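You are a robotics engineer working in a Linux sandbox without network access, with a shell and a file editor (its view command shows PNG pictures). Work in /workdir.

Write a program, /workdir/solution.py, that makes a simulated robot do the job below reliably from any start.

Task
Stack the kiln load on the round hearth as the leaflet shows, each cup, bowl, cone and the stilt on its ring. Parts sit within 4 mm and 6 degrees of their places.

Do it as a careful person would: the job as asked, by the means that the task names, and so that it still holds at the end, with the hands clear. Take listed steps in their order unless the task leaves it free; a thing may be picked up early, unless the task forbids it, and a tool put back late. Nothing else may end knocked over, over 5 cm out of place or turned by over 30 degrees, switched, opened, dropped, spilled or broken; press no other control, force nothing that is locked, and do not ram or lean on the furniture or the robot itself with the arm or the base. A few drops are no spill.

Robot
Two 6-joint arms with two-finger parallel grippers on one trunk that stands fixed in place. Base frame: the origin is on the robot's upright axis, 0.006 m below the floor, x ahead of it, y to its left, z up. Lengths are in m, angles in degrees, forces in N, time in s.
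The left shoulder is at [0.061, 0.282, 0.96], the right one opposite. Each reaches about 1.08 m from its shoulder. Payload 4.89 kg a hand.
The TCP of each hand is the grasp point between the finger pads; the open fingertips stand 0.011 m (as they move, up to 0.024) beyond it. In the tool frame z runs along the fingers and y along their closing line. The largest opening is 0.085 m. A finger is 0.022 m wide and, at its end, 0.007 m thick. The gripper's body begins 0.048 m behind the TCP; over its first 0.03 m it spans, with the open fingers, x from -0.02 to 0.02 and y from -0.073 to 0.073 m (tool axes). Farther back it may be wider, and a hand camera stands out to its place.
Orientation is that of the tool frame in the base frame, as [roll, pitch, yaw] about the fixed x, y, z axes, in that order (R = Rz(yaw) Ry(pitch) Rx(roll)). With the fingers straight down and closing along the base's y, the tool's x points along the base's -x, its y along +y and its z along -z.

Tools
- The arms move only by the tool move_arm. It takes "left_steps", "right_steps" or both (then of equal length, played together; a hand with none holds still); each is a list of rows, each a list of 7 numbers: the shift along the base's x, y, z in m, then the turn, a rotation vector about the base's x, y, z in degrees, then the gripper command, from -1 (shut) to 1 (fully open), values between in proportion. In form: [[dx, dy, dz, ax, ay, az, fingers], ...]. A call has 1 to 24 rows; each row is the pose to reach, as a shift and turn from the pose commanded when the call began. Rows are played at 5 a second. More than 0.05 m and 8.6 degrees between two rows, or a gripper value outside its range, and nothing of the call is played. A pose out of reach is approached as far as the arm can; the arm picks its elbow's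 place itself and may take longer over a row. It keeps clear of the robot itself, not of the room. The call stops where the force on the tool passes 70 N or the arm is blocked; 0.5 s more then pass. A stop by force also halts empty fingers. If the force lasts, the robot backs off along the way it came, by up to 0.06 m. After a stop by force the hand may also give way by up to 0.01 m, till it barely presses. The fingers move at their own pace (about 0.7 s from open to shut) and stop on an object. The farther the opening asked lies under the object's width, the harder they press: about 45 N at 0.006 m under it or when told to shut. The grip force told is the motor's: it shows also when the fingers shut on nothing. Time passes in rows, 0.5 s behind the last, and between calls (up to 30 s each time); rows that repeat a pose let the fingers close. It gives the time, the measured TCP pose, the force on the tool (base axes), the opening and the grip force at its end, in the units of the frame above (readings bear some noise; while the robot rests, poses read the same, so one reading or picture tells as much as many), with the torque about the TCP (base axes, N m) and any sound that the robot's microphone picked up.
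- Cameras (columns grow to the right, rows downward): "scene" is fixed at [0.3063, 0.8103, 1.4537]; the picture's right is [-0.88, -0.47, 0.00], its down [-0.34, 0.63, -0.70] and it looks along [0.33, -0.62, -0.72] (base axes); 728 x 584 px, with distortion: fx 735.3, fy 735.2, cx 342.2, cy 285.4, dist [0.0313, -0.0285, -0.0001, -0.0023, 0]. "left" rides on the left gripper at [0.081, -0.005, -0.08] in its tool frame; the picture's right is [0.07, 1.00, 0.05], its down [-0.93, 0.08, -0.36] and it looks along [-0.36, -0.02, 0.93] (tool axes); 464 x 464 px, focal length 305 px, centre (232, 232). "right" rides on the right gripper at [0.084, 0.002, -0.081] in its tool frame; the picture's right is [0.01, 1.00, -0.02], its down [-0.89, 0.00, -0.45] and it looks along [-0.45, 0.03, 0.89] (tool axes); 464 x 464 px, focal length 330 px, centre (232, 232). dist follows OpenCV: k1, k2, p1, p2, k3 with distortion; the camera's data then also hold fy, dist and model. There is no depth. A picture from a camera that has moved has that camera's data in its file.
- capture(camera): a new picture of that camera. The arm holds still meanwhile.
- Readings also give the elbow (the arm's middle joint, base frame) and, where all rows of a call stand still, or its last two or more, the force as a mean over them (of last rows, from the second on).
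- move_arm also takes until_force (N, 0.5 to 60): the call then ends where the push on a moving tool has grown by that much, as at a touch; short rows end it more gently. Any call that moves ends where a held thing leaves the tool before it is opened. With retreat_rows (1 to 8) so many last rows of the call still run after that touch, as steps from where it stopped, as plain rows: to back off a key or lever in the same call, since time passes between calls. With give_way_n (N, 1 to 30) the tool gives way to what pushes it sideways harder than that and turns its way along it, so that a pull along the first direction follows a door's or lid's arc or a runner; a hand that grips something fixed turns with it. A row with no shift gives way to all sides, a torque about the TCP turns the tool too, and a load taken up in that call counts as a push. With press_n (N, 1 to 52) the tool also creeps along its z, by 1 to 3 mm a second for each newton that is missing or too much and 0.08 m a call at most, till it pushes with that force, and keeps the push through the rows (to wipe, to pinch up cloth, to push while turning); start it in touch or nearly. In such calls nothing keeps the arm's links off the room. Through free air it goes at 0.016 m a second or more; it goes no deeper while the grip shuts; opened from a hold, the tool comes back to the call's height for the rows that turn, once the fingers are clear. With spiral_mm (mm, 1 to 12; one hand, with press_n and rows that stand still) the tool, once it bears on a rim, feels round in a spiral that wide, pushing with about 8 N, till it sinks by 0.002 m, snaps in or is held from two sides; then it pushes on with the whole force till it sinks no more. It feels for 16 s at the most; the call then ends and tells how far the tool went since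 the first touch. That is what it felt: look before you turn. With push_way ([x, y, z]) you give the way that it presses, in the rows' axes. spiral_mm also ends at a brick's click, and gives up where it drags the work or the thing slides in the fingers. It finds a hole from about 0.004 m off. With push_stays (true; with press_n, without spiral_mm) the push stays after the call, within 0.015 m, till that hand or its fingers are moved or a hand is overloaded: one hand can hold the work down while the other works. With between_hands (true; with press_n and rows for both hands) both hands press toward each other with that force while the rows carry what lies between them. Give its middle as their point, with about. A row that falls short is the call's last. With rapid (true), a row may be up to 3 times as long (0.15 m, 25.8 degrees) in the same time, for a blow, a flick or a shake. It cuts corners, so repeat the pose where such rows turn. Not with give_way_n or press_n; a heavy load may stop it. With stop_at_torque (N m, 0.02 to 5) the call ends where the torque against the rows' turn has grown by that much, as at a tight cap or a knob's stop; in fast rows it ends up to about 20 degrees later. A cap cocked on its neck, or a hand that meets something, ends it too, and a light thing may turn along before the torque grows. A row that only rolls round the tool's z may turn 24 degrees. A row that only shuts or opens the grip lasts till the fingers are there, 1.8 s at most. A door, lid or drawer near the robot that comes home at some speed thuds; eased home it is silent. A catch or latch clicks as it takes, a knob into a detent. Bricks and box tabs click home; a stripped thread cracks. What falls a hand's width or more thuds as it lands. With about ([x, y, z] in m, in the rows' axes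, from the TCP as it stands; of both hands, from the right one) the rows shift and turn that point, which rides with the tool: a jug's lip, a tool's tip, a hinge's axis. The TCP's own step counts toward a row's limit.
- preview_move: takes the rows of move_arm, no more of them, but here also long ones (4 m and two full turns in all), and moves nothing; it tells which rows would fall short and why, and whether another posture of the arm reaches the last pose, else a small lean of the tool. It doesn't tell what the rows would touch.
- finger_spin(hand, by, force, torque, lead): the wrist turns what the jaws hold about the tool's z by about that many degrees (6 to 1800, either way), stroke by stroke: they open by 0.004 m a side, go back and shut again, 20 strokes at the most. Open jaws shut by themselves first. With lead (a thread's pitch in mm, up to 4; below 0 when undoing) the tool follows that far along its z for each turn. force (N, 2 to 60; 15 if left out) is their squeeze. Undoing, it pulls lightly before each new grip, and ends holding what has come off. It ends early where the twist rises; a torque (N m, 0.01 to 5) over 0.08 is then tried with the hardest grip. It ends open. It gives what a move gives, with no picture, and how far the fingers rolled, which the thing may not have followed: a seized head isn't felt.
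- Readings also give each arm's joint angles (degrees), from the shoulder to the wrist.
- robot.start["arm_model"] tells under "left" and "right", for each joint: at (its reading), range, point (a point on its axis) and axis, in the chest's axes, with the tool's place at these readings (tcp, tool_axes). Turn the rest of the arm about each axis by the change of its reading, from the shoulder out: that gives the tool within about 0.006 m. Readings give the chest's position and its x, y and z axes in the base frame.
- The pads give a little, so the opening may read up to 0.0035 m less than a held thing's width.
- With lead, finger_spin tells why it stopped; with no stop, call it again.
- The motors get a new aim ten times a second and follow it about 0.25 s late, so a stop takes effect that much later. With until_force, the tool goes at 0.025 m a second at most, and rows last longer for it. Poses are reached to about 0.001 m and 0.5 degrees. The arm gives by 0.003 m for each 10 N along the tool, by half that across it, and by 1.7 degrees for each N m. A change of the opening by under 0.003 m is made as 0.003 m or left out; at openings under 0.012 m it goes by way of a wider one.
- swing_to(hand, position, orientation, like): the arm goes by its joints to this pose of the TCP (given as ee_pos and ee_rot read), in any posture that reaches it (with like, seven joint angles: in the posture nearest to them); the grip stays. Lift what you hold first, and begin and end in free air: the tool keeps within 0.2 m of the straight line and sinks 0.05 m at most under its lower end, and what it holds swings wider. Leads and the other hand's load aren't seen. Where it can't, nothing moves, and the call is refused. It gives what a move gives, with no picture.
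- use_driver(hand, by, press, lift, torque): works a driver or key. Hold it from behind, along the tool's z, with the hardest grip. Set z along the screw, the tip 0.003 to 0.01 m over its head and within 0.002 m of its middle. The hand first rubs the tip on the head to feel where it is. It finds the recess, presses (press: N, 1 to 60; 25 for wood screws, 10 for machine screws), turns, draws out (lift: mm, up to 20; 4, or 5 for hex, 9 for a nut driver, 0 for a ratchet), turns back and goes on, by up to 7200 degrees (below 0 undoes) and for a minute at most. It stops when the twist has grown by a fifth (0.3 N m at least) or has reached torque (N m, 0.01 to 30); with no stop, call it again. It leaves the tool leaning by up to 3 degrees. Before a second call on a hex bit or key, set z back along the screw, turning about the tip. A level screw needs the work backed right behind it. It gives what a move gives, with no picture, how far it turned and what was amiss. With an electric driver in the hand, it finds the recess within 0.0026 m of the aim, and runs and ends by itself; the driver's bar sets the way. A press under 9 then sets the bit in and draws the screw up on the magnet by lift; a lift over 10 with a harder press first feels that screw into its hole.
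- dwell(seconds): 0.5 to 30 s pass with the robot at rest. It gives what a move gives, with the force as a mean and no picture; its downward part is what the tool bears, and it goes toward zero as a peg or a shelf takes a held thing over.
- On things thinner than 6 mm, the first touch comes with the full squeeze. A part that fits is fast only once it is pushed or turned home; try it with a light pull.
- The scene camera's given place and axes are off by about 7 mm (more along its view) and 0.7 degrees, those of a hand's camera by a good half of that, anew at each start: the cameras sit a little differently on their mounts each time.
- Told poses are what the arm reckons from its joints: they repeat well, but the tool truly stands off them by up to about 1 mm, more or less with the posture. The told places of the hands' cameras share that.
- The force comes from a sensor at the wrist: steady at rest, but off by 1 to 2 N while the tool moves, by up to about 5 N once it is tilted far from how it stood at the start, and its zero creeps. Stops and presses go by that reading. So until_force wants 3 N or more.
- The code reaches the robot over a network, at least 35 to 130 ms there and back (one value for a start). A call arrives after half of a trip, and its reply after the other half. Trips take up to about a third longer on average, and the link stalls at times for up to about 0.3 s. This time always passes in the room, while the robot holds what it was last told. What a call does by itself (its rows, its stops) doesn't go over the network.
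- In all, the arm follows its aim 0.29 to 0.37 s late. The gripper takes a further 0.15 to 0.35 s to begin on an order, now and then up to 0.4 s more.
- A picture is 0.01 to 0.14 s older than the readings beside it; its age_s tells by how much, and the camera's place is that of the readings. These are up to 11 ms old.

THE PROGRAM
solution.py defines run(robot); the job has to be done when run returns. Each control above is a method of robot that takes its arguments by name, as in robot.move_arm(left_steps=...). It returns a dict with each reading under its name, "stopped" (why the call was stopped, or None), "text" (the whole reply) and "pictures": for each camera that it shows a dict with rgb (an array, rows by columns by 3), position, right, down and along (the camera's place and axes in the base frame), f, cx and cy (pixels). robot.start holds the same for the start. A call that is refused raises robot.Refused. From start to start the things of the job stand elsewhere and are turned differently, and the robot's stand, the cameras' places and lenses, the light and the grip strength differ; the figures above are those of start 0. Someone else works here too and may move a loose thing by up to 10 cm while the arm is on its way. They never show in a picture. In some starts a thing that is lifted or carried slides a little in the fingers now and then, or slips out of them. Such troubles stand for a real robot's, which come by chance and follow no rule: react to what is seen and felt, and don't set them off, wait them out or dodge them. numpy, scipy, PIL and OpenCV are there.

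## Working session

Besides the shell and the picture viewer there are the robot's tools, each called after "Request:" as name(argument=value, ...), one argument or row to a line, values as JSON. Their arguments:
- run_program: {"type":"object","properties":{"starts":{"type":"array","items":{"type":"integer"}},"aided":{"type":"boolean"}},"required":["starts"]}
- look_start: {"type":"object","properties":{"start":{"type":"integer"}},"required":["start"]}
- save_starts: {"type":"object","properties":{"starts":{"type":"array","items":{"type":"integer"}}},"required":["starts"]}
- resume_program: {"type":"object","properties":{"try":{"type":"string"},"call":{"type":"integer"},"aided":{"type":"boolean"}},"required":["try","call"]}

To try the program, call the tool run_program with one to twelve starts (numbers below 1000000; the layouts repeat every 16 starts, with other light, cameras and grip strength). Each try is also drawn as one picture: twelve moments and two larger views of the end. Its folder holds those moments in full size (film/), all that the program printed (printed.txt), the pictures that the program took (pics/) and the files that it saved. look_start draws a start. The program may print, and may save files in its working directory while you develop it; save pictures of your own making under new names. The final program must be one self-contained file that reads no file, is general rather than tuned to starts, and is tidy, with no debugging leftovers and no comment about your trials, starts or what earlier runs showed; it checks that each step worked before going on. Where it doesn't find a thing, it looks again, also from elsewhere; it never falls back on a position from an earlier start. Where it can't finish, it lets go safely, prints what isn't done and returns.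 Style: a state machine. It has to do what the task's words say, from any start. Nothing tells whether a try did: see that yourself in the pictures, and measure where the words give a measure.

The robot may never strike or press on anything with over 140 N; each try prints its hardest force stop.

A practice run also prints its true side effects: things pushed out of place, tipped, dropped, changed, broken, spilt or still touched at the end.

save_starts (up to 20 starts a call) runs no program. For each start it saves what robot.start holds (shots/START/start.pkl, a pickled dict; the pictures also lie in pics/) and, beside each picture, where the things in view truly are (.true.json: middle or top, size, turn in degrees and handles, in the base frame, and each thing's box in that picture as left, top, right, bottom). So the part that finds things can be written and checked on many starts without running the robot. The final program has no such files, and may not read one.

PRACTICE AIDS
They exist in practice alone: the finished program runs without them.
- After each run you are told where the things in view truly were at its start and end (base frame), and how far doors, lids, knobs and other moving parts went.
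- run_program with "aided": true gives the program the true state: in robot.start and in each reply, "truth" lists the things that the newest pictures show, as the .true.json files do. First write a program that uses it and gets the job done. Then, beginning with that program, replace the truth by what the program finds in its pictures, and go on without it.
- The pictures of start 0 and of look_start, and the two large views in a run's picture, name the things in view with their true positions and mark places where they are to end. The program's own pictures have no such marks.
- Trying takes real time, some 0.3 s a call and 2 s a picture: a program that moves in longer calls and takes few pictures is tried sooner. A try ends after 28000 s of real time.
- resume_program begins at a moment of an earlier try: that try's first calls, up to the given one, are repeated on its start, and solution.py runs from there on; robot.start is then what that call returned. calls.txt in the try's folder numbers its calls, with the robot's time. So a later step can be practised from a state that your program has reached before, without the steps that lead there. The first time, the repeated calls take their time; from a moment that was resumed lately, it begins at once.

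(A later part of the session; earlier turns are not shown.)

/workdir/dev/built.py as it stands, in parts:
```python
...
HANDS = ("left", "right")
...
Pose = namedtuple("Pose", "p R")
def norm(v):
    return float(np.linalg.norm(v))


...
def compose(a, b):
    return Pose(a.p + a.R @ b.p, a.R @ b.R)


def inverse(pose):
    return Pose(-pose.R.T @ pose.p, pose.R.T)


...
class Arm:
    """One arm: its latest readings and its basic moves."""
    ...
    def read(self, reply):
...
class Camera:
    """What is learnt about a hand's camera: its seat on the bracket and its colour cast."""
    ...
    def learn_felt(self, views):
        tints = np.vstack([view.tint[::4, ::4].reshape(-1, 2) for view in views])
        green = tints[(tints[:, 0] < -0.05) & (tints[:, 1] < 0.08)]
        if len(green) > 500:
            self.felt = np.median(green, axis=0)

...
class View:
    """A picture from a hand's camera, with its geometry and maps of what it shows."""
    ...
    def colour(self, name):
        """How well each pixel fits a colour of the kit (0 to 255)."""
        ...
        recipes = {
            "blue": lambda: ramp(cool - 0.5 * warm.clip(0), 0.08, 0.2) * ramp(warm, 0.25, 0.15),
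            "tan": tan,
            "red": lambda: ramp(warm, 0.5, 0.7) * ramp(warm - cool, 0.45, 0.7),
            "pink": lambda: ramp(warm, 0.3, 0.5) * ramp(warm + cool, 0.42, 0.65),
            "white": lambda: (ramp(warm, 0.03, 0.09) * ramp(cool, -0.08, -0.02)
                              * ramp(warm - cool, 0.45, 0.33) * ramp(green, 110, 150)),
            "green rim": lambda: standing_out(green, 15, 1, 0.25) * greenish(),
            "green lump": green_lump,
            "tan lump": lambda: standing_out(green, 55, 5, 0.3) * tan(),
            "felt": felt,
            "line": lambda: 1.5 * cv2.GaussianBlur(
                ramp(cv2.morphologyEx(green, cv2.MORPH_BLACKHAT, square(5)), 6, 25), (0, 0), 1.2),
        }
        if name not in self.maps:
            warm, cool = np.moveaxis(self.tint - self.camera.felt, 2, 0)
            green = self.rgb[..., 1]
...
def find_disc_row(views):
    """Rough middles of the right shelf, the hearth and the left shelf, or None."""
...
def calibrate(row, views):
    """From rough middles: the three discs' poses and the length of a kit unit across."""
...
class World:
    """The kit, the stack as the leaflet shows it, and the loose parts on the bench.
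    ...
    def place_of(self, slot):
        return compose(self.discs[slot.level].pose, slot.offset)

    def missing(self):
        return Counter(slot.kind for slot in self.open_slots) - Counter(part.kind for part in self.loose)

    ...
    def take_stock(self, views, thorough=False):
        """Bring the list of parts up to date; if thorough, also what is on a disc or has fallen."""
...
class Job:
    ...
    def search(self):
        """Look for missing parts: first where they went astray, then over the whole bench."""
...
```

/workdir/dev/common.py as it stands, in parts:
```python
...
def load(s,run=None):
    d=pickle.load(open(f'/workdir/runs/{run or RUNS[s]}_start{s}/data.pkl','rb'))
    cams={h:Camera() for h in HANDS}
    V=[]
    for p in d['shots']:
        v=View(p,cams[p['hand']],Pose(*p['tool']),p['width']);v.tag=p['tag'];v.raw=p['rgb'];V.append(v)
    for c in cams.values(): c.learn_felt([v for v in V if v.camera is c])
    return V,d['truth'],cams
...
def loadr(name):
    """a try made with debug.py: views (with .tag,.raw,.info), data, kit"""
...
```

Request:
run_program(
  starts=[0,1,3,4,5,7,9,12],
  aided=true,
)

```text
start 0: the program ran to its end; ended at 3435 s after 1158 calls; force stops 0; side effects: none; picture: runs/016_start0/film.png
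truly, at the start (base frame, m): witness cone middle [0.607, 0.021, 0.699], turned -88.0 degrees; raw-glazed cup middle [0.677, 0.284, 0.705], turned -39.0 degrees; tall kiln prop middle [0.708, 0.347, 0.721], turned 93.0 degrees; raw-glazed cup middle [0.767, 0.576, 0.705], turned -150.0 degrees; tall kiln prop middle [0.753, -0.122, 0.721], turned 23.0 degrees; raw-glazed cup middle [0.63, 0.153, 0.705], turned 153.0 degrees; tall kiln prop middle [0.569, 0.337, 0.721], turned 168.0 degrees; kiln shelf middle [0.838, 0.443, 0.717], turned -116.0 degrees; witness cone middle [0.707, 0.2, 0.699], turned 83.0 degrees; raw-glazed bowl middle [0.678, 0.024, 0.694], turned -73.0 degrees; short kiln prop middle [0.588, 0.54, 0.715], turned -66.0 degrees; raw-glazed bowl middle [0.688, -0.076, 0.694], turned 39.0 degrees; short kiln prop middle [0.744, -0.197, 0.715], turned 119.0 degrees; raw-glazed bowl middle [0.67, -0.2, 0.694], turned -136.0 degrees; short kiln prop middle [0.727, -0.246, 0.715], turned -155.0 degrees; kiln shelf middle [0.896, -0.092, 0.717], turned -64.0 degrees
truly, at the end (base frame, m): raw-glazed cup middle [0.911, 0.165, 0.735], turned -91.0 degrees; tall kiln prop middle [0.855, 0.202, 0.751], turned 86.0 degrees; tall kiln prop middle [0.807, 0.083, 0.751], turned 38.0 degrees; raw-glazed cup middle [0.811, 0.152, 0.735], turned 140.0 degrees; tall kiln prop middle [0.934, 0.102, 0.751], turned 116.0 degrees; kiln shelf middle [0.865, 0.13, 0.781], turned -112.0 degrees; witness cone middle [0.864, 0.129, 0.808], turned -113.0 degrees; raw-glazed bowl middle [0.873, 0.072, 0.803], turned -85.0 degrees; raw-glazed bowl middle [0.54, -0.127, 0.023], turned -118.0 degrees; raw-glazed bowl middle [0.91, 0.166, 0.803], turned -113.0 degrees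; kiln shelf middle [0.721, -0.043, 0.682], turned -27.0 degrees
GRASP_SHELF: the shelf is not in the fingers
GRASP: the bowl is not in the fingers
GRASP: the bowl is not in the fingers
SET_DOWN: the tall prop does not go down to its place
SET_DOWN: the tall prop does not go down to its place
GRASP: the bowl is not in the fingers
GRASP: the bowl is not in the fingers
GRASP: the bowl is not in the fingers
Not done: 1 x bowl over the lower shelf, 3 x short prop over the lower shelf, 1 x shelf over the lower shelf, 1 x stilt over the upper shelf, 1 x pot over the upper shelf
calls 1158 pics 338 real 3192 s

start 1: the program ran to its end; ended at 987 s after 378 calls; force stops 0; side effects: none; picture: runs/016_start1/film.png
truly, at the start (base frame, m): witness cone middle [1.013, 0.163, 0.783], turned -87.0 degrees; raw-glazed cup middle [0.612, 0.5, 0.79], turned -150.0 degrees; tall kiln prop middle [0.732, -0.377, 0.808], turned 139.0 degrees; raw-glazed cup middle [0.767, 0.525, 0.79], turned 119.0 degrees; tall kiln prop middle [0.616, 0.396, 0.808], turned -162.0 degrees; raw-glazed cup middle [0.811, -0.378, 0.79], turned 173.0 degrees; tall kiln prop middle [0.551, 0.339, 0.808], turned -90.0 degrees; kiln shelf middle [0.829, 0.341, 0.802], turned -96.0 degrees; witness cone middle [0.666, -0.329, 0.783], turned 7.0 degrees; raw-glazed bowl middle [0.587, 0.146, 0.778], turned -62.0 degrees; short kiln prop middle [0.672, -0.384, 0.801], turned 155.0 degrees; raw-glazed bowl middle [0.665, 0.064, 0.778], turned 27.0 degrees; short kiln prop middle [0.658, 0.246, 0.801], turned 168.0 degrees; raw-glazed bowl middle [0.654, -0.22, 0.778], turned -90.0 degrees; short kiln prop middle [0.584, 0.228, 0.801], turned -124.0 degrees; kiln shelf middle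 [0.948, -0.237, 0.802], turned -60.0 degrees
truly, at the end (base frame, m): raw-glazed cup middle [0.89, 0.119, 0.824], turned 179.0 degrees; tall kiln prop middle [0.823, 0.116, 0.842], turned -146.0 degrees; tall kiln prop middle [0.945, 0.082, 0.842], turned -108.0 degrees; kiln shelf middle [0.875, 0.065, 0.876], turned -75.0 degrees; witness cone middle [0.875, 0.065, 0.906], turned -76.0 degrees; raw-glazed bowl middle [0.82, 0.05, 0.901], turned -62.0 degrees; short kiln prop middle [0.823, 0.116, 0.924], turned -173.0 degrees; raw-glazed bowl middle [0.915, 0.024, 0.901], turned 27.0 degrees; short kiln prop middle [0.857, -0.006, 0.924], turned 153.0 degrees; raw-glazed bowl middle [0.89, 0.12, 0.901], turned -59.0 degrees; short kiln prop middle [0.944, 0.083, 0.924], turned -127.0 degrees; kiln shelf middle [1.052, -0.256, 0.785], turned -74.0 degrees; kiln stilt middle [0.833, -0.102, 0.768], turned 45.0 degrees; raw-glazed pot middle [0.693, -0.16, 0.783], turned 26.0 degrees; mould collar middle [0.628, 0.589, 0.768], turned -87.0 degrees; mould half middle [0.702, 0.755, 0.788], turned -48.0 degrees
GRASP_SHELF: the shelf is not in the fingers
Not done: 1 x shelf over the lower shelf, 1 x stilt over the upper shelf, 1 x pot over the upper shelf
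calls 378 pics 97 real 853 s

start 3: the program ran to its end; ended at 727 s after 252 calls; force stops 0; side effects: none; picture: runs/016_start3/film.png
truly, at the start (base frame, m): witness cone middle [0.787, -0.041, 0.72], turned -131.0 degrees; raw-glazed cup middle [0.65, -0.449, 0.726], turned 68.0 degrees; tall kiln prop middle [0.735, -0.474, 0.742], turned -123.0 degrees; raw-glazed cup middle [0.977, 0.131, 0.726], turned 174.0 degrees; tall kiln prop middle [0.663, -0.355, 0.742], turned 79.0 degrees; raw-glazed cup middle [0.746, 0.116, 0.726], turned 106.0 degrees; tall kiln prop middle [0.739, -0.383, 0.742], turned -119.0 degrees; kiln shelf middle [0.945, -0.021, 0.736], turned -110.0 degrees; witness cone middle [0.821, 0.046, 0.72], turned -103.0 degrees; raw-glazed bowl middle [0.711, -0.082, 0.715], turned 135.0 degrees; short kiln prop middle [0.751, -0.146, 0.735], turned 50.0 degrees; raw-glazed bowl middle [0.747, 0.035, 0.715], turned -9.0 degrees; short kiln prop middle [0.799, -0.556, 0.735], turned -31.0 degrees; raw-glazed bowl middle [0.677, -0.517, 0.715], turned -134.0 degrees; short kiln prop middle [0.807, 0.148, 0.735], turned 161.0 degrees; kiln shelf middle [0.897, -0.454, 0.736], turned -76.0 degrees
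truly, at the end (base frame, m): witness cone middle [0.875, -0.228, 0.75], turned -104.0 degrees; raw-glazed cup middle [0.886, -0.277, 0.755], turned 82.0 degrees; tall kiln prop middle [0.938, -0.245, 0.771], turned -109.0 degrees; raw-glazed cup middle [0.825, -0.212, 0.755], turned 143.0 degrees; tall kiln prop middle [0.86, -0.163, 0.771], turned 94.0 degrees; raw-glazed cup middle [0.912, -0.192, 0.755], turned 90.0 degrees; tall kiln prop middle [0.828, -0.272, 0.771], turned -104.0 degrees; kiln shelf middle [0.932, 0.107, 0.704], turned -70.0 degrees; witness cone middle [0.821, 0.046, 0.72], turned -103.0 degrees; raw-glazed bowl middle [0.711, -0.082, 0.715], turned 135.0 degrees; short kiln prop middle [0.751, -0.146, 0.735], turned 50.0 degrees; raw-glazed bowl middle [0.747, 0.035, 0.715], turned -9.0 degrees; short kiln prop middle [0.799, -0.556, 0.735], turned -31.0 degrees; raw-glazed bowl middle [0.677, -0.517, 0.715], turned -134.0 degrees; short kiln prop middle [0.807, 0.148, 0.735], turned 161.0 degrees; kiln shelf middle [0.897, -0.454, 0.736], turned -76.0 degrees
GRASP_SHELF: the shelf is not in the fingers
Not done: 1 x shelf over the hearth, 1 x cone over the lower shelf, 3 x bowl over the lower shelf, 3 x short prop over the lower shelf, 1 x shelf over the lower shelf, 1 x stilt over the upper shelf, 1 x pot over the upper shelf
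calls 252 pics 72 real 771 s

start 4: the program did not end by itself; ended at 551 s after 220 calls; force stops 0; side effects: none; picture: runs/016_start4/film.png
truly, at the start (base frame, m): witness cone middle [0.705, -0.445, 0.823], turned -36.0 degrees; raw-glazed cup middle [0.619, -0.461, 0.83], turned -24.0 degrees; tall kiln prop middle [0.986, 0.219, 0.847], turned 82.0 degrees; raw-glazed cup middle [0.676, 0.039, 0.83], turned -74.0 degrees; tall kiln prop middle [0.707, -0.266, 0.847], turned 30.0 degrees; raw-glazed cup middle [0.697, -0.622, 0.83], turned 41.0 degrees; tall kiln prop middle [0.735, 0.093, 0.847], turned -110.0 degrees; kiln shelf middle [0.944, 0.029, 0.843], turned -134.0 degrees; witness cone middle [0.653, -0.092, 0.823], turned 180.0 degrees; raw-glazed bowl middle [0.602, -0.349, 0.818], turned -18.0 degrees; short kiln prop middle [0.572, -0.621, 0.839], turned -112.0 degrees; raw-glazed bowl middle [0.709, -0.148, 0.818], turned 167.0 degrees; short kiln prop middle [0.69, 0.219, 0.839], turned 159.0 degrees; raw-glazed bowl middle [0.756, 0.198, 0.818], turned 130.0 degrees; short kiln prop middle [0.588, -0.549, 0.839], turned 32.0 degrees; kiln shelf middle [0.842, -0.545, 0.843], turned -81.0 degrees
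truly, at the end (base frame, m): witness cone middle [0.87, -0.207, 0.854], turned -76.0 degrees; raw-glazed cup middle [0.909, -0.248, 0.861], turned -10.0 degrees; tall kiln prop middle [0.82, -0.155, 0.878], turned 65.0 degrees; raw-glazed cup middle [0.886, -0.153, 0.861], turned -91.0 degrees; tall kiln prop middle [0.94, -0.19, 0.878], turned 28.0 degrees; raw-glazed cup middle [0.813, -0.22, 0.861], turned 70.0 degrees; tall kiln prop middle [0.849, -0.275, 0.878], turned -141.0 degrees; kiln shelf middle [1.058, 0.124, 0.806], turned -141.0 degrees; witness cone middle [0.653, -0.092, 0.823], turned 180.0 degrees; raw-glazed bowl middle [0.602, -0.349, 0.818], turned -18.0 degrees; short kiln prop middle [0.572, -0.621, 0.839], turned -112.0 degrees; raw-glazed bowl middle [0.709, -0.148, 0.818], turned 167.0 degrees; raw-glazed bowl middle [0.756, 0.198, 0.818], turned 130.0 degrees; short kiln prop middle [0.588, -0.549, 0.839], turned 32.0 degrees; kiln shelf middle [0.842, -0.545, 0.843], turned -81.0 degrees; kiln stilt middle [0.624, -0.282, 0.809], turned -128.0 degrees
GRASP_SHELF: the shelf is not in the fingers

start 5: the program ran to its end; ended at 933 s after 385 calls; force stops 0; side effects: none; picture: runs/016_start5/film.png
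truly, at the start (base frame, m): witness cone middle [0.672, 0.245, 0.712], turned 49.0 degrees; raw-glazed cup middle [0.675, 0.331, 0.718], turned -53.0 degrees; tall kiln prop middle [0.632, 0.368, 0.733], turned -135.0 degrees; raw-glazed cup middle [0.739, 0.247, 0.718], turned 22.0 degrees; tall kiln prop middle [0.773, 0.157, 0.733], turned 2.0 degrees; raw-glazed cup middle [0.764, -0.077, 0.718], turned -122.0 degrees; tall kiln prop middle [0.735, 0.373, 0.733], turned 106.0 degrees; kiln shelf middle [0.87, 0.397, 0.73], turned -99.0 degrees; witness cone middle [0.822, -0.115, 0.712], turned -160.0 degrees; raw-glazed bowl middle [0.779, 0.001, 0.707], turned 18.0 degrees; short kiln prop middle [0.874, -0.194, 0.726], turned 81.0 degrees; raw-glazed bowl middle [0.711, 0.47, 0.707], turned 127.0 degrees; short kiln prop middle [0.829, -0.226, 0.726], turned -163.0 degrees; raw-glazed bowl middle [0.766, -0.199, 0.707], turned 107.0 degrees; short kiln prop middle [0.837, -0.036, 0.726], turned 105.0 degrees; kiln shelf middle [1.012, -0.052, 0.73], turned -52.0 degrees
truly, at the end (base frame, m): witness cone middle [0.929, 0.18, 0.815], turned -108.0 degrees; raw-glazed cup middle [0.969, 0.219, 0.746], turned 21.0 degrees; tall kiln prop middle [0.913, 0.249, 0.761], turned 2.0 degrees; raw-glazed cup middle [0.943, 0.126, 0.746], turned -124.0 degrees; tall kiln prop middle [0.877, 0.131, 0.761], turned 90.0 degrees; kiln shelf middle [0.916, 0.407, 0.73], turned -101.0 degrees; raw-glazed bowl middle [0.942, 0.125, 0.81], turned 32.0 degrees; short kiln prop middle [0.912, 0.249, 0.829], turned 156.0 degrees; raw-glazed bowl middle [0.97, 0.217, 0.81], turned 110.0 degrees; short kiln prop middle [0.997, 0.159, 0.829], turned -118.0 degrees; raw-glazed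 bowl middle [0.876, 0.197, 0.81], turned 136.0 degrees; short kiln prop middle [0.877, 0.131, 0.829], turned 60.0 degrees; kiln shelf middle [0.929, 0.18, 0.789], turned 14.0 degrees; kiln stilt middle [0.768, 0.075, 0.699], turned -49.0 degrees; raw-glazed pot middle [0.705, 0.123, 0.711], turned 81.0 degrees; mould foot middle [0.576, 0.71, 0.704], turned -40.0 degrees
GRASP_SHELF: the shelf is not in the fingers
Not done: 1 x shelf over the lower shelf, 1 x stilt over the upper shelf, 1 x pot over the upper shelf
calls 385 pics 100 real 783 s

start 7: the program ran to its end; ended at 1680 s after 538 calls; force stops 0; side effects: kiln short0 broken; picture: runs/016_start7/film.png
truly, at the start (base frame, m): witness cone middle [0.721, -0.024, 0.741], turned 108.0 degrees; raw-glazed cup middle [0.603, 0.215, 0.746], turned -98.0 degrees; tall kiln prop middle [0.61, 0.464, 0.761], turned 85.0 degrees; raw-glazed cup middle [0.551, 0.438, 0.746], turned 77.0 degrees; tall kiln prop middle [0.709, 0.103, 0.761], turned -85.0 degrees; raw-glazed cup middle [0.704, 0.182, 0.746], turned -149.0 degrees; tall kiln prop middle [0.649, 0.439, 0.761], turned 81.0 degrees; kiln shelf middle [0.835, 0.369, 0.759], turned -90.0 degrees; witness cone middle [0.654, -0.119, 0.741], turned -109.0 degrees; raw-glazed bowl middle [0.744, -0.251, 0.736], turned 124.0 degrees; short kiln prop middle [0.816, -0.281, 0.754], turned 178.0 degrees; raw-glazed bowl middle [0.704, -0.12, 0.736], turned -160.0 degrees; short kiln prop middle [0.681, -0.215, 0.754], turned -59.0 degrees; raw-glazed bowl middle [0.605, 0.349, 0.736], turned 135.0 degrees; short kiln prop middle [0.766, -0.306, 0.754], turned 30.0 degrees; kiln shelf middle [0.908, -0.127, 0.759], turned -69.0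 degrees
truly, at the end (base frame, m): witness cone middle [0.903, 0.106, 0.838], turned -25.0 degrees; tall kiln prop middle [0.838, 0.1, 0.787], turned 45.0 degrees; kiln shelf middle [0.902, 0.107, 0.814], turned -145.0 degrees; raw-glazed bowl middle [0.882, 0.061, 0.834], turned 170.0 degrees; short kiln prop middle [-10.518, 16.331, -60.0], turned -168.0 degrees; raw-glazed bowl middle [0.952, 0.112, 0.834], turned -140.0 degrees; short kiln prop middle [0.928, 0.165, 0.852], turned -23.0 degrees; raw-glazed bowl middle [0.872, 0.148, 0.834], turned 110.0 degrees; short kiln prop middle [0.939, 0.055, 0.852], turned 111.0 degrees; kiln shelf middle [0.834, -0.214, 0.726], turned -54.0 degrees; kiln stilt middle [0.698, 0.402, 0.728], turned -28.0 degrees; raw-glazed pot middle [0.656, 0.08, 0.74], turned -76.0 degrees; mould foot middle [0.547, 0.654, 0.736], turned -93.0 degrees; mould collar middle [0.639, 0.531, 0.73], turned -94.0 degrees; mould half middle [0.7, 0.706, 0.749], turned -29.0 degrees
GRASP_SHELF: the shelf is not in the fingers
Not done: 1 x short prop over the lower shelf, 1 x shelf over the lower shelf, 1 x stilt over the upper shelf, 1 x pot over the upper shelf
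calls 538 pics 176 real 1765 s

start 9: the program ran to its end; ended at 1056 s after 391 calls; force stops 0; side effects: none; picture: runs/016_start9/film.png
truly, at the start (base frame, m): witness cone middle [0.632, 0.354, 0.718], turned 99.0 degrees; raw-glazed cup middle [0.718, 0.134, 0.724], turned 118.0 degrees; tall kiln prop middle [0.721, -0.029, 0.74], turned -65.0 degrees; raw-glazed cup middle [0.744, 0.08, 0.724], turned -145.0 degrees; tall kiln prop middle [0.631, 0.204, 0.74], turned 144.0 degrees; raw-glazed cup middle [0.655, 0.394, 0.724], turned 105.0 degrees; tall kiln prop middle [0.777, -0.078, 0.74], turned 97.0 degrees; kiln shelf middle [0.875, 0.366, 0.735], turned -106.0 degrees; witness cone middle [0.743, 0.005, 0.718], turned -156.0 degrees; raw-glazed bowl middle [0.689, 0.328, 0.714], turned -137.0 degrees; short kiln prop middle [0.855, -0.218, 0.733], turned -71.0 degrees; raw-glazed bowl middle [0.729, -0.142, 0.714], turned 102.0 degrees; short kiln prop middle [0.629, 0.44, 0.733], turned 87.0 degrees; raw-glazed bowl middle [0.783, -0.221, 0.714], turned 3.0 degrees; short kiln prop middle [0.83, -0.118, 0.733], turned -52.0 degrees; kiln shelf middle [0.959, -0.104, 0.735], turned -51.0 degrees
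truly, at the end (base frame, m): witness cone middle [0.728, -0.017, 0.718], turned 137.0 degrees; raw-glazed cup middle [0.951, 0.253, 0.724], turned 164.0 degrees; tall kiln prop middle [0.859, 0.066, 0.769], turned -55.0 degrees; raw-glazed cup middle [0.929, 0.165, 0.753], turned -180.0 degrees; tall kiln prop middle [0.965, 0.115, 0.769], turned 145.0 degrees; raw-glazed cup middle [0.845, 0.126, 0.753], turned 40.0 degrees; tall kiln prop middle [0.87, 0.181, 0.769], turned 121.0 degrees; kiln shelf middle [0.875, 0.366, 0.735], turned -106.0 degrees; witness cone middle [0.881, 0.146, 0.747], turned -93.0 degrees; raw-glazed bowl middle [0.689, 0.328, 0.714], turned -137.0 degrees; short kiln prop middle [0.855, -0.218, 0.733], turned -71.0 degrees; raw-glazed bowl middle [0.729, -0.142, 0.714], turned 102.0 degrees; short kiln prop middle [0.629, 0.44, 0.733], turned 87.0 degrees; raw-glazed bowl middle [0.791, -0.035, 0.714], turned 18.0 degrees; short kiln prop middle [0.83, -0.118, 0.733], turned -52.0 degrees; kiln shelf middle [0.974, 0.018, 0.733], turned -20.0 degrees
GRASP_SHELF: the shelf is not in the fingers
SET_DOWN: the cone meets something above its place
SET_DOWN: the cone meets something above its place
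SET_DOWN: the cone meets something above its place
SET_DOWN: the cone meets something above its place
SET_DOWN: the cone meets something above its place
Not done: 1 x cone over the hearth, 1 x cup over the hearth, 1 x shelf over the hearth, 1 x cone over the lower shelf, 3 x bowl over the lower shelf, 3 x short prop over the lower shelf, 1 x shelf over the lower shelf, 1 x stilt over the upper shelf, 1 x pot over the upper shelf
calls 391 pics 93 real 945 s

start 12: the program ran to its end; ended at 690 s after 245 calls; force stops 0; side effects: none; picture: runs/016_start12/film.png
truly, at the start (base frame, m): witness cone middle [0.724, -0.514, 0.743], turned -130.0 degrees; raw-glazed cup middle [0.722, -0.339, 0.749], turned 146.0 degrees; tall kiln prop middle [0.73, -0.604, 0.766], turned -45.0 degrees; raw-glazed cup middle [0.675, -0.382, 0.749], turned 77.0 degrees; tall kiln prop middle [0.813, -0.031, 0.766], turned -41.0 degrees; raw-glazed cup middle [0.763, -0.261, 0.749], turned 69.0 degrees; tall kiln prop middle [0.763, 0.017, 0.766], turned 97.0 degrees; kiln shelf middle [1.018, -0.021, 0.762], turned -117.0 degrees; witness cone middle [0.655, -0.65, 0.743], turned -177.0 degrees; raw-glazed bowl middle [0.844, 0.089, 0.738], turned -85.0 degrees; short kiln prop middle [0.74, -0.441, 0.759], turned -175.0 degrees; raw-glazed bowl middle [0.861, 0.187, 0.738], turned 15.0 degrees; short kiln prop middle [0.793, 0.136, 0.759], turned -16.0 degrees; raw-glazed bowl middle [0.659, -0.572, 0.738], turned 91.0 degrees; short kiln prop middle [0.783, -0.177, 0.759], turned -71.0 degrees; kiln shelf middle [0.887, -0.555, 0.762], turned -70.0 degrees
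truly, at the end (base frame, m): witness cone middle [0.724, -0.514, 0.743], turned -130.0 degrees; raw-glazed cup middle [0.923, -0.375, 0.78], turned 150.0 degrees; tall kiln prop middle [0.987, -0.348, 0.797], turned -26.0 degrees; raw-glazed cup middle [0.966, -0.28, 0.78], turned 96.0 degrees; tall kiln prop middle [0.912, -0.239, 0.797], turned -68.0 degrees; raw-glazed cup middle [0.864, -0.289, 0.78], turned 57.0 degrees; tall kiln prop middle [0.854, -0.358, 0.797], turned 71.0 degrees; kiln shelf middle [1.018, -0.021, 0.762], turned -117.0 degrees; witness cone middle [0.918, -0.314, 0.774], turned -115.0 degrees; raw-glazed bowl middle [0.844, 0.089, 0.738], turned -85.0 degrees; short kiln prop middle [0.74, -0.441, 0.759], turned -175.0 degrees; raw-glazed bowl middle [0.861, 0.187, 0.738], turned 15.0 degrees; short kiln prop middle [0.793, 0.136, 0.759], turned -16.0 degrees; raw-glazed bowl middle [0.659, -0.572, 0.738], turned 91.0 degrees; short kiln prop middle [0.783, -0.177, 0.759], turned -71.0 degrees; kiln shelf middle [1.062, -0.597, 0.725], turned -54.0 degrees
GRASP_SHELF: the shelf is not in the fingers
Not done: 1 x shelf over the hearth, 1 x cone over the lower shelf, 3 x bowl over the lower shelf, 3 x short prop over the lower shelf, 1 x shelf over the lower shelf, 1 x stilt over the upper shelf, 1 x pot over the upper shelf
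calls 245 pics 76 real 794 s
```

```bash
cd /workdir/dev; ls ../runs/016_start4; tail -12 ../runs/016_start4/log.txt | cut -c1-200; for s in 0 1 3 5 7 9 12; do echo "== $s"; grep -A400 -m1 "OWN DROP" ../runs/016_start$s/log.txt | grep "OWN DROP\|shelf \[" | grep ">>\|plan" | head -7 | cut -c1-150; done
```

```text
calls.txt
film
film.png
log.txt
pics
printed.txt
solution.py
 515.0 SEARCH shelf left slot
 518.5       #211 move_arm l 14  [659.8,439.9,1160.5] F [-1.2, 1.1, -0.4] w 0.0248 0.0
 523.4       #212 swing_to l 0  [660.1,440.5,1160.2] F [-0.3, -0.3, -0.4] w 0.0248 0.2
 527.0       #213 move_arm l 14  [860.4,77.5,1006.2] F [0.2, 1.0, -0.7] w 0.0852 0.1
 527.0     pic 59 #214
 528.8       #215 move_arm l 5  [762.5,61.3,1006.4] F [0.6, 1.1, -0.8] w 0.0852 0.0
 528.8     pic 60 #216
 548.6       #217 move_arm l 8  [951.1,75.9,998.4] F [-0.6, 0.7, -1.4] w 0.0852 0.0
 548.6     pic 61 #218
 550.4       #219 move_arm l 5  [882.2,37.8,1006.2] F [1.1, 0.5, -0.8] w 0.0852 0.1
 550.4     pic 62 #220
 550.4     look_for newcomers stilt [1128.0,157.2,800.4] q0.62 d[6.9,7.9,0.0] yaw56.3
== 0
 451.7    >> OWN DROP shelf 0.07 0.03 [896.0,-93.6,722.2] az 56
 523.9    >> FOUND shelf [722.1,-43.7,687.8] t0
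== 1
 502.2    >> OWN DROP shelf 0.10 0.03 [948.6,-237.2,807.6] az 12
 543.7    >> FOUND shelf [1053.7,-256.4,791.0] t13
 543.7   plan shelf [828.9,341.1,808.0] tilt 0 -> [874.5,64.3,881.7] lean 68 90 cost 1.4
== 3
 528.8    >> OWN DROP shelf 0.08 0.03 [945.0,-21.1,741.6] az 4
 677.3    >> FOUND shelf [897.5,-453.9,741.0] t0
== 5
 422.7    >> OWN DROP shelf 0.09 0.03 [869.6,397.0,734.8] az 3
 439.1    >> FOUND shelf [916.1,407.5,734.6] t0
 498.8   plan shelf [1011.4,-51.3,734.7] tilt 0 -> [928.8,180.2,794.0] lean 68 90 cost 3.5
== 7
 462.7    >> OWN DROP shelf 0.09 0.018 [908.0,-126.5,763.6] az 21
 478.7    >> FOUND shelf [833.7,-213.4,730.6] t0
 795.2   plan shelf [834.8,369.2,763.8] tilt 0 -> [900.9,106.1,817.5] lean 68 90 cost 2.5
== 9
 514.6    >> OWN DROP shelf 0.08 0.03 [959.4,-104.1,740.0] az 33
 576.8    >> FOUND shelf [974.5,18.4,737.7] t1
== 12
 446.9    >> OWN DROP shelf 0.11 0.018 [886.6,-554.5,766.7] az 23
 614.6    >> FOUND shelf [1017.3,-21.2,767.3] t0
```

```bash
cd /workdir/dev; python3 - <<'E'
import cv2,glob,numpy as np,re
ims=[]
for s in (0,1,3,4,5,7,9,12):
    L=open(f'/workdir/runs/016_start{s}/log.txt').read().split('OWN DROP')
    k=2 if s in(1,5) else 1
    m=re.search(r'pic \d+ #(\d+)',L[k]);P=sorted(glob.glob(f'/workdir/runs/016_start{s}/pics/*.png'))
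    idx=int(re.search(r'pic (\d+) #',L[k]).group(1)) if m else -1
    print(s,len(P),P[-1].split('/')[-1],idx)
    P=[p for p in P if not p.split('/')[-1].startswith('000')]
    im=cv2.resize(cv2.imread(P[min(idx,len(P)-1)]),(348,348));cv2.putText(im,str(s),(5,30),0,1,(255,255,255),2);ims.append(im)
cv2.imwrite('a.png',np.vstack([np.hstack(ims[:4]),np.hstack(ims[4:])]))
E
```

```text
0 341 999_left.png 56Traceback (most recent call last):
  File "<stdin>", line 6, in <module>
IndexError: list index out of range
```

View /workdir/dev/a.png

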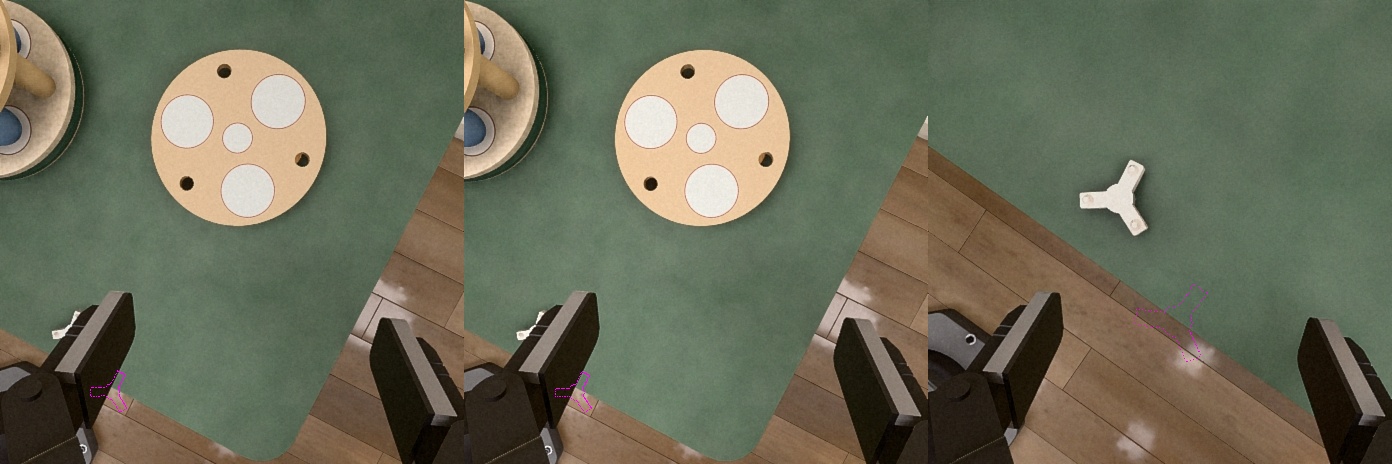

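```bash
cd /workdir/dev; cat ../runs/016_start4/printed.txt; tail -3 ../runs/016_start4/calls.txt; python3 - <<'E'
import cv2,glob,numpy as np,re
ims=[]
for s in (0,1,3,4,5,7,9,12):
    P=sorted(glob.glob(f'/workdir/runs/016_start{s}/film/*.png'));t=float(re.search(r'([\d.]+) +>> OWN DROP',open(f'/workdir/runs/016_start{s}/log.txt').read()).group(1))
    p=[p for p in P if int(re.search(r'_(\d+)s.png',p).group(1))>t+5][0]
    im=cv2.resize(cv2.imread(p),(440,352));cv2.putText(im,str(s),(5,30),0,1,(255,255,255),2);ims.append(im)
cv2.imwrite('b.png',np.vstack([np.hstack(ims[:4]),np.hstack(ims[4:])]))
E
cat > t_c4.py <<'E'
from common import *
import resource,faulthandler;faulthandler.enable()
cams={h:Camera() for h in HANDS};V=[];mount={}
st=pickle.load(open('/workdir/shots/4/start.pkl','rb'))
class R: start=st
st.setdefault('stopped',None)
arms={h:Arm(R,h) for h in HANDS}
for f in sorted(glob.glob('/workdir/runs/016_start4/pics/*.png')):
    if '/000' in f: continue
    h=f.split('_')[-1][:-4];p=json.load(open(f[:-3]+'json'));p['rgb']=cv2.imread(f)[:,:,::-1]
    cam=Pose(np.array(p['position']),np.column_stack([p['right'],p['down'],p['along']]))
    V.append(View(p,cams[h],compose(cam,inverse(arms[h].mount)),.085))
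for c in cams.values(): c.learn_felt([v for v in V[:6] if v.camera is c])
n=open('/workdir/runs/016_start4/log.txt').read().split('CHOOSE')[0].count(' pic ')
w=World(*calibrate(find_disc_row(V[:6]),V[:n]),V[:n]);print(len(V),n,w.missing(),resource.getrusage(0).ru_maxrss/1e3)
for sl in w.slots[:7]:
    p=[p for p in w.loose if p.kind is sl.kind][0];w.loose.remove(p);p.pose=w.place_of(sl);sl.part=p
w.loose.remove(w.loose[1])
for pair in (V[-4:-2],V[-2:]):
    t=time.time();w.take_stock(pair,True);print(time.time()-t,w.missing(),resource.getrusage(0).ru_maxrss/1e3,flush=True)
E
OMP_NUM_THREADS=1 timeout 500 python3 t_c4.py
```

```text
GRASP_SHELF: the shelf is not in the fingers
218 548.6 s capture
219 550.4 s move_arm
220 550.5 s capture
63 25 Counter() 399.288
16.150898933410645 Counter({<built.Disc object at 0x7ff23a91a850>: 1}) 989.128
16.91807222366333 Counter() 997.384
```

View /workdir/dev/b.png

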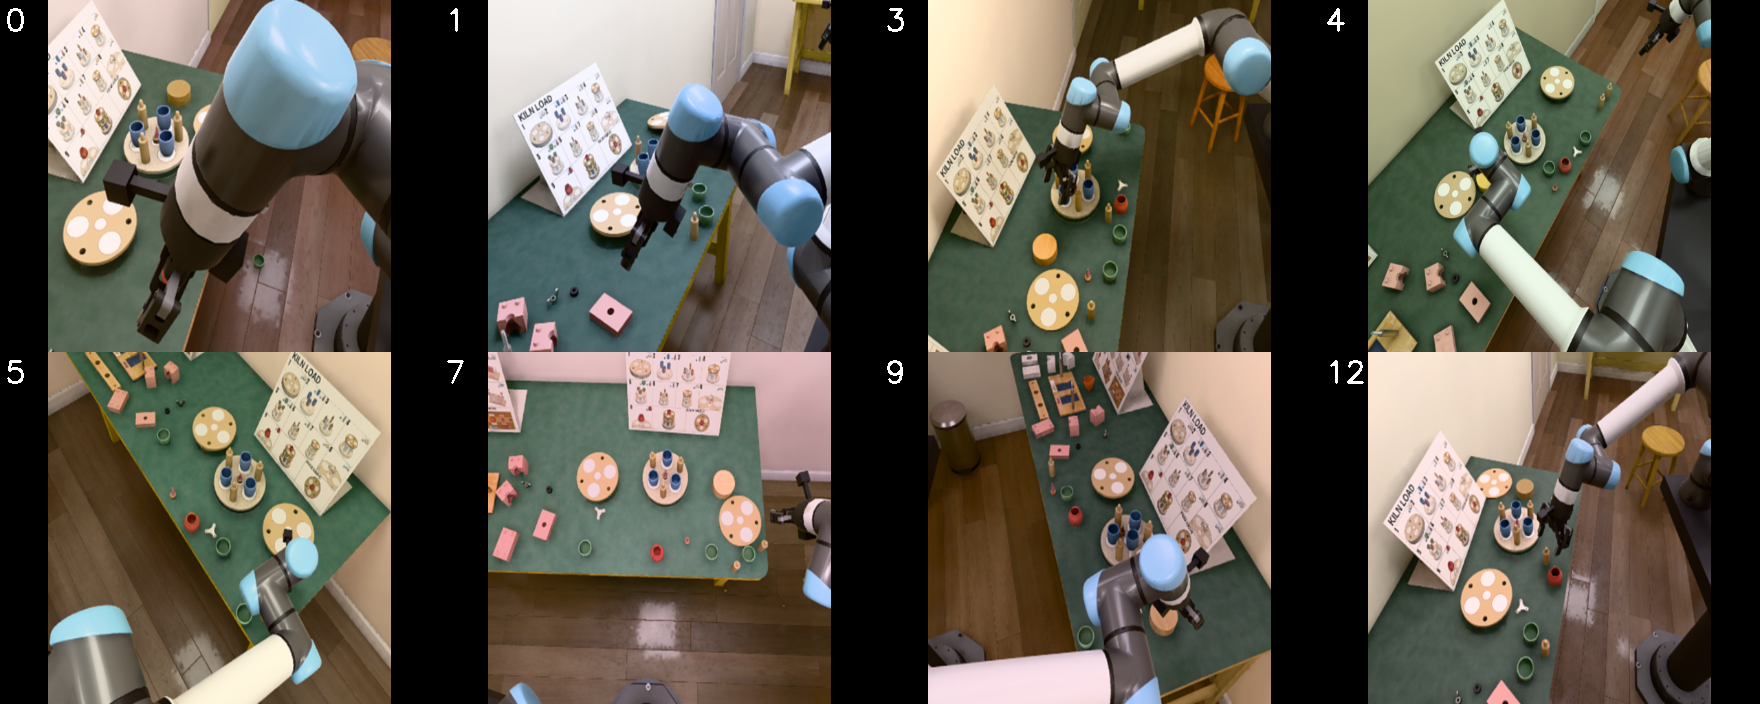

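```bash
free -m; dmesg 2>/dev/null | grep -i "out of memory\|killed process" | tail -3; cd /workdir/dev; python3 summ.py 016_start0 | cut -c1-230 | head -34; python3 summ.py 016_start7 | cut -c1-260 | head -14
```

```text
               total        used        free      shared  buff/cache   available
Mem:            3983         315        3717          13         149        3668
Swap:              0           0           0
== /workdir/runs/016_start0 61 rows
 409.8 shelf L56 c4.3 i.97 i.00 i.87 i.91 i.84 i.83 i.89 r app1 !heard: thud !OWN DROP shelf 0.07 0.03 [896.0,-93.6,722.2] az 56
 451.7 !RECOVER s
 457.2 !SEARCH sh con:bowl.05 !LOST bowl [688.2,-76.9,694.3] con:cone.90 con:cup1 con:bowl.07 !LOST bowl [677.9,23.3,694.3] !FOUND shelf [722.1,-43.7,687.8] t0 !FOUND bowl [615.3,55.3,694.3] t0 con:tall.39 !LOST tall prop [806.0,8
 594.7 bowl L57 c3.5 !tilt178 l PARK app1
 640.0 !RECOVER b
 644.1 !SEARCH bo !FOUND bowl [779.0,-41.1,705.7] t178 !NO 10.1mm 0.9deg !NO 9.4mm 0.0deg !NO 9.7mm 0.0deg !NO 9.8mm 0.0deg !NO 14.3mm 0.0deg !NO 14.9mm 0.0deg !NO 15.7mm 0.0deg
 679.3 bowl L63 c3.2 !tilt178 r PARK app.64
 725.8 !RECOVER b
 729.9 !SEARCH bo !NO 10.3mm 2.6deg !NO 9.6mm 0.0deg !NO 9.2mm 0.0deg !NO 10.0mm 0.0deg !NO 14.2mm 0.0deg !NO 15.0mm 0.0deg !NO 15.8mm 0.0deg
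 910.8 cup L45 c0.4 r PARK app.99 low0.4 che1 !NO 9.9mm 0.6deg !NO 9.1mm 0.0deg !NO 9.7mm 0.0deg !NO 14.0mm 0.0deg !NO 15.0mm 0.0deg !NO 15.8mm 0.0deg
 960.3 cone L0 c5.2 l PARK app.91 low0.5 che1 !NO 9.7mm 0.0deg !NO 10.3mm 0.0deg !NO 14.5mm 0.0deg !NO 15.3mm 0.0deg !NO 16.0mm 0.0deg
1017.1 cone L0 c3.6 l app1 low-0.3 che.91 OK 1.9mm 2.8deg !NO 9.7mm 0.0deg !NO 10.3mm 0.0deg !NO 14.5mm 0.0deg !NO 15.3mm 0.0deg !NO 16.0mm 0.0deg
1055.7 cup L15 c0.6 l app.98 low0.1 che.97 OK 0.4mm 0.0deg !NO 10.3mm 0.0deg !NO 14.7mm 0.0deg !NO 15.3mm 0.0deg !NO 16.0mm 0.0deg
1101.0 cup L35 c0.2 r app1 low0.2 che.96 OK 0.2mm 0.0deg !NO 10.3mm 0.0deg !NO 14.7mm 0.0deg !NO 15.3mm 0.0deg !NO 16.0mm 0.0deg
1145.3 cup L15 c0.3 l app.98 low0.1 che.96 OK 0.3mm 0.0deg !NO 14.7mm 0.0deg !NO 15.6mm 0.0deg !NO 16.5mm 0.0deg
1189.7 tall prop L25 c0.2 l app.92 !low8.9 !low9.1 !low8.9 !low8.9 !low8.9 !low9.0 !low8.9 !low8.9 !low8.9 !low8.9 !low9.1
1282.7 !RECOVER t low1.3 che.87 !NO 14.5mm 0.0deg !NO 15.6mm 0.0deg !NO 16.5mm 0.0deg
1304.0 tall prop L25 c0.8 l app.79 !low8.9 !low8.8 !low9.2 !low9.0 !low9.0 !low9.0 !low8.9 !low8.9 !low8.9 !low9.0 !low8.8
1397.8 !RECOVER t low0.1 che.89 !NO 14.5mm 0.0deg !NO 15.6mm 0.0deg !NO 16.5mm 0.0deg
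1420.6 tall prop L25 c0.9 l app.80 !low9.0 !low11.7 !low11.5 !low11.4 !low11.4 !low11.3 !low11.5 !low11.7 !low11.6 low2.6 che.87 !NO 3.5mm 0.0deg !NO 15.6mm 0.0deg !NO 16.5mm 0.0deg
1515.0 tall prop L25 c0.1 l app.79 !low9.0 !low8.9 !low8.9 !low9.1 !low9.0 !low9.0 !low9.1 !low8.9 !low9.0 low0.2 che.87 !NO 3.7mm 0.0deg !NO 15.6mm 0.0deg !NO 16.5mm 0.0deg
1615.5 tall prop L25 c0.1 l app.77 !low9.1 low0.3 che.86 OK 2.9mm 0.0deg !NO 15.6mm 0.0deg !NO 16.5mm 0.0deg
1659.7 tall prop L25 c0.1 l con:tall.91 app.87 low0.0 che.90 OK 1.2mm 0.0deg !NO 16.5mm 0.0deg
1781.5 shelf L68 c1.7 i.89 !LOST cone [866.0,128.7,729.1] i.99 !LOST cup [909.7,164.7,735.1] i.96 !LOST cup [871.7,71.3,735.1] i.86 !LOST cup [810.1,150.8,735.1] i.88 i.90 i.86
1794.7 !SEARCH sh !FOUND cup [908.0,169.9,735.1] t0 !FOUND cup [870.6,76.3,735.1] t0 !FOUND cup [809.4,154.4,735.1] t0 !FOUND cone [864.7,133.0,729.1] t0 !FOUND bowl [690.8,6.2,705.4] t178 !NO 4.1mm 3.5deg !NO 5.8mm 0.0deg !NO 5.0
1807.8 bowl L64 c3.8 !tilt178 r PARK con:bowl.99 app.65
1858.6 !RECOVER b
1862.6 !SEARCH bo !FOUND bowl [885.4,475.4,739.7] t177 !NO 4.7mm 1.3deg !NO 5.8mm 0.0deg !NO 5.2mm 0.0deg !NO 3.8mm 0.0deg
1961.0 bowl L64 c3.3 !tilt177 l PARK app.80
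1995.5 !RECOVER b
1999.2 !SEARCH bo !FOUND bowl [840.6,385.0,739.6] t178 !NO 4.7mm 1.3deg !NO 5.8mm 0.0deg !NO 5.2mm 0.0deg !NO 3.8mm 0.0deg
2011.0 bowl L34 c3.5 !tilt178 l PARK con:bowl.58 app.44 !LOST bowl [841.4,382.4,739.6]
2031.1 !SEARCH bo !FOUND bowl [785.2,469.4,740.8] t175 !NO 3.5mm 2.0deg !NO 5.1mm 0.0deg !NO 4.0mm 0.0deg !NO 4.2mm 0.0deg
== /workdir/runs/016_start7 22 rows
 418.5 shelf L56 c5.7 i.97 i.99 i.98 i.91 i.92 i.94 i.95 r app1 !OWN DROP shelf 0.09 0.018 [908.0,-126.5,763.6] az 21
 462.7 !RECOVER s !heard: crash
 466.1 !SEARCH sh con:short.26 !LOST short prop [815.5,-281.6,754.0] con:bowl.66 !FOUND shelf [833.7,-213.4,730.6] t0 con:bowl.93
 872.1 !SEARCH sh
1316.1 !SEARCH sh
1493.7 !SEARCH sh
```

```bash
cd /workdir/runs; grep -h "fit drift" 01[2-5]*/log.txt | python3 -c "
import sys,re,numpy as np
q=[];s=[]
for l in sys.stdin:
    q.append(float(re.search(r'q([\d.]+)',l).group(1)));s.append(np.linalg.norm(eval(re.search(r'\[[^]]*\]',l).group())))
print(len(q),np.sort(q)[:14],np.sort(s)[-14:].round(1))"; grep "fit drift" 016_start0/log.txt 016_start9/log.txt | awk '$2>560{printf "%s%s ",$6,$7}' | cut -c1-700; echo; grep -h -A1 "look_for approach .* q0.[0-3]" 00[6-9]*/log.txt 01[0-5]*/log.txt | grep LOST | awk '{print $4}' | sort | uniq -c; cd ../dev; python3 - <<'E'
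from common import *
import re
V,d,kit=loadr('016_start0')
for h in HANDS: d['cams'][h].white=d['white'][h]
print(d['white'],d['felt'])
L=open('/workdir/runs/016_start0/log.txt').read();ims=[]
for key in ('FOUND bowl [779.0','FOUND bowl [885.4'):
    i=int(re.findall(r'pic (\d+) #',L[:L.index(key)])[-1]);v=V[i];print(i,v.info['hand'])
    ims+=[v.raw[:,:,::-1],cv2.cvtColor(v.colour('green lump'),cv2.COLOR_GRAY2BGR)]
cv2.imwrite('a.png',cv2.resize(np.hstack(ims),None,fx=.8,fy=.8))
E
```

```text
1144 [0. 0. 0. 0. 0. 0. 0. 0. 0. 0. 0. 0. 0. 0.] [1.5 1.6 1.6 1.6 1.6 1.7 1.8 1.8 1.8 1.8 1.9 2.  2.  2.2]
[0.3,0.9,0.0][0. [-0.0,0.7,0.0][0. [-0.2,1.5,0.0][0. [0.0,1.0,0.0][0. [-1.3,0.8,0.0][0. [-0.9,1.0,0.0][0. [1.0,1.4,0.0][0. [0.1,-1.5,0.0][0. [-0.6,-0.5,0.0][0. [-1.1,2.3,0.0][0. [-1.6,3.3,0.0][0. [0.6,-0.5,0.0][0. [0.2,-0.3,0.0][0. [0.7,-0.8,0.0][0. [0.0,-0.4,0.0][0. [0.3,-1.7,0.0][0. [-0.1,-1.4,0.0][0. [-0.8,-0.7,0.0][0. [0.4,-1.4,0.0][0. [0.9,-0.7,0.0][0. [-0.2,-2.0,0.0][0. [-0.7,0.0,0.0][0. [-1.0,0.1,0.0][0. [-0.5,-0.8,0.0][0. [-0.8,-0.4,0.0][0. [-0.5,-1.9,0.0][0. [-0.8,-0.8,0.0][0. [-0.5,2.7,0.0][0. [-0.6,-0.6,0.0][0. [-0.4,3.0,0.0][0. [-0.6,0.4,0.0][0. [-0.8,0.5,0.0][0. [-0.7,0.7,0.0][0. [-0.3,0.9,0.0][0. [-0.6,0.8,0.0][0. [-0.7,0.3,0.0][0. q0.99[-0.7,1.0,0.0] q1.00[-0.5,1.1,0.0] q0.97[

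      4 bowl
      5 cone
      3 cup
      1 pot
{'left': array([ 0.0006, -0.1177], dtype=float32), 'right': array([ 0., -0.], dtype=float32)} {'left': array([-0.1445, -0.2774], dtype=float32), 'right': array([-0.1103, -0.1251], dtype=float32)}
71 right
165 left
```

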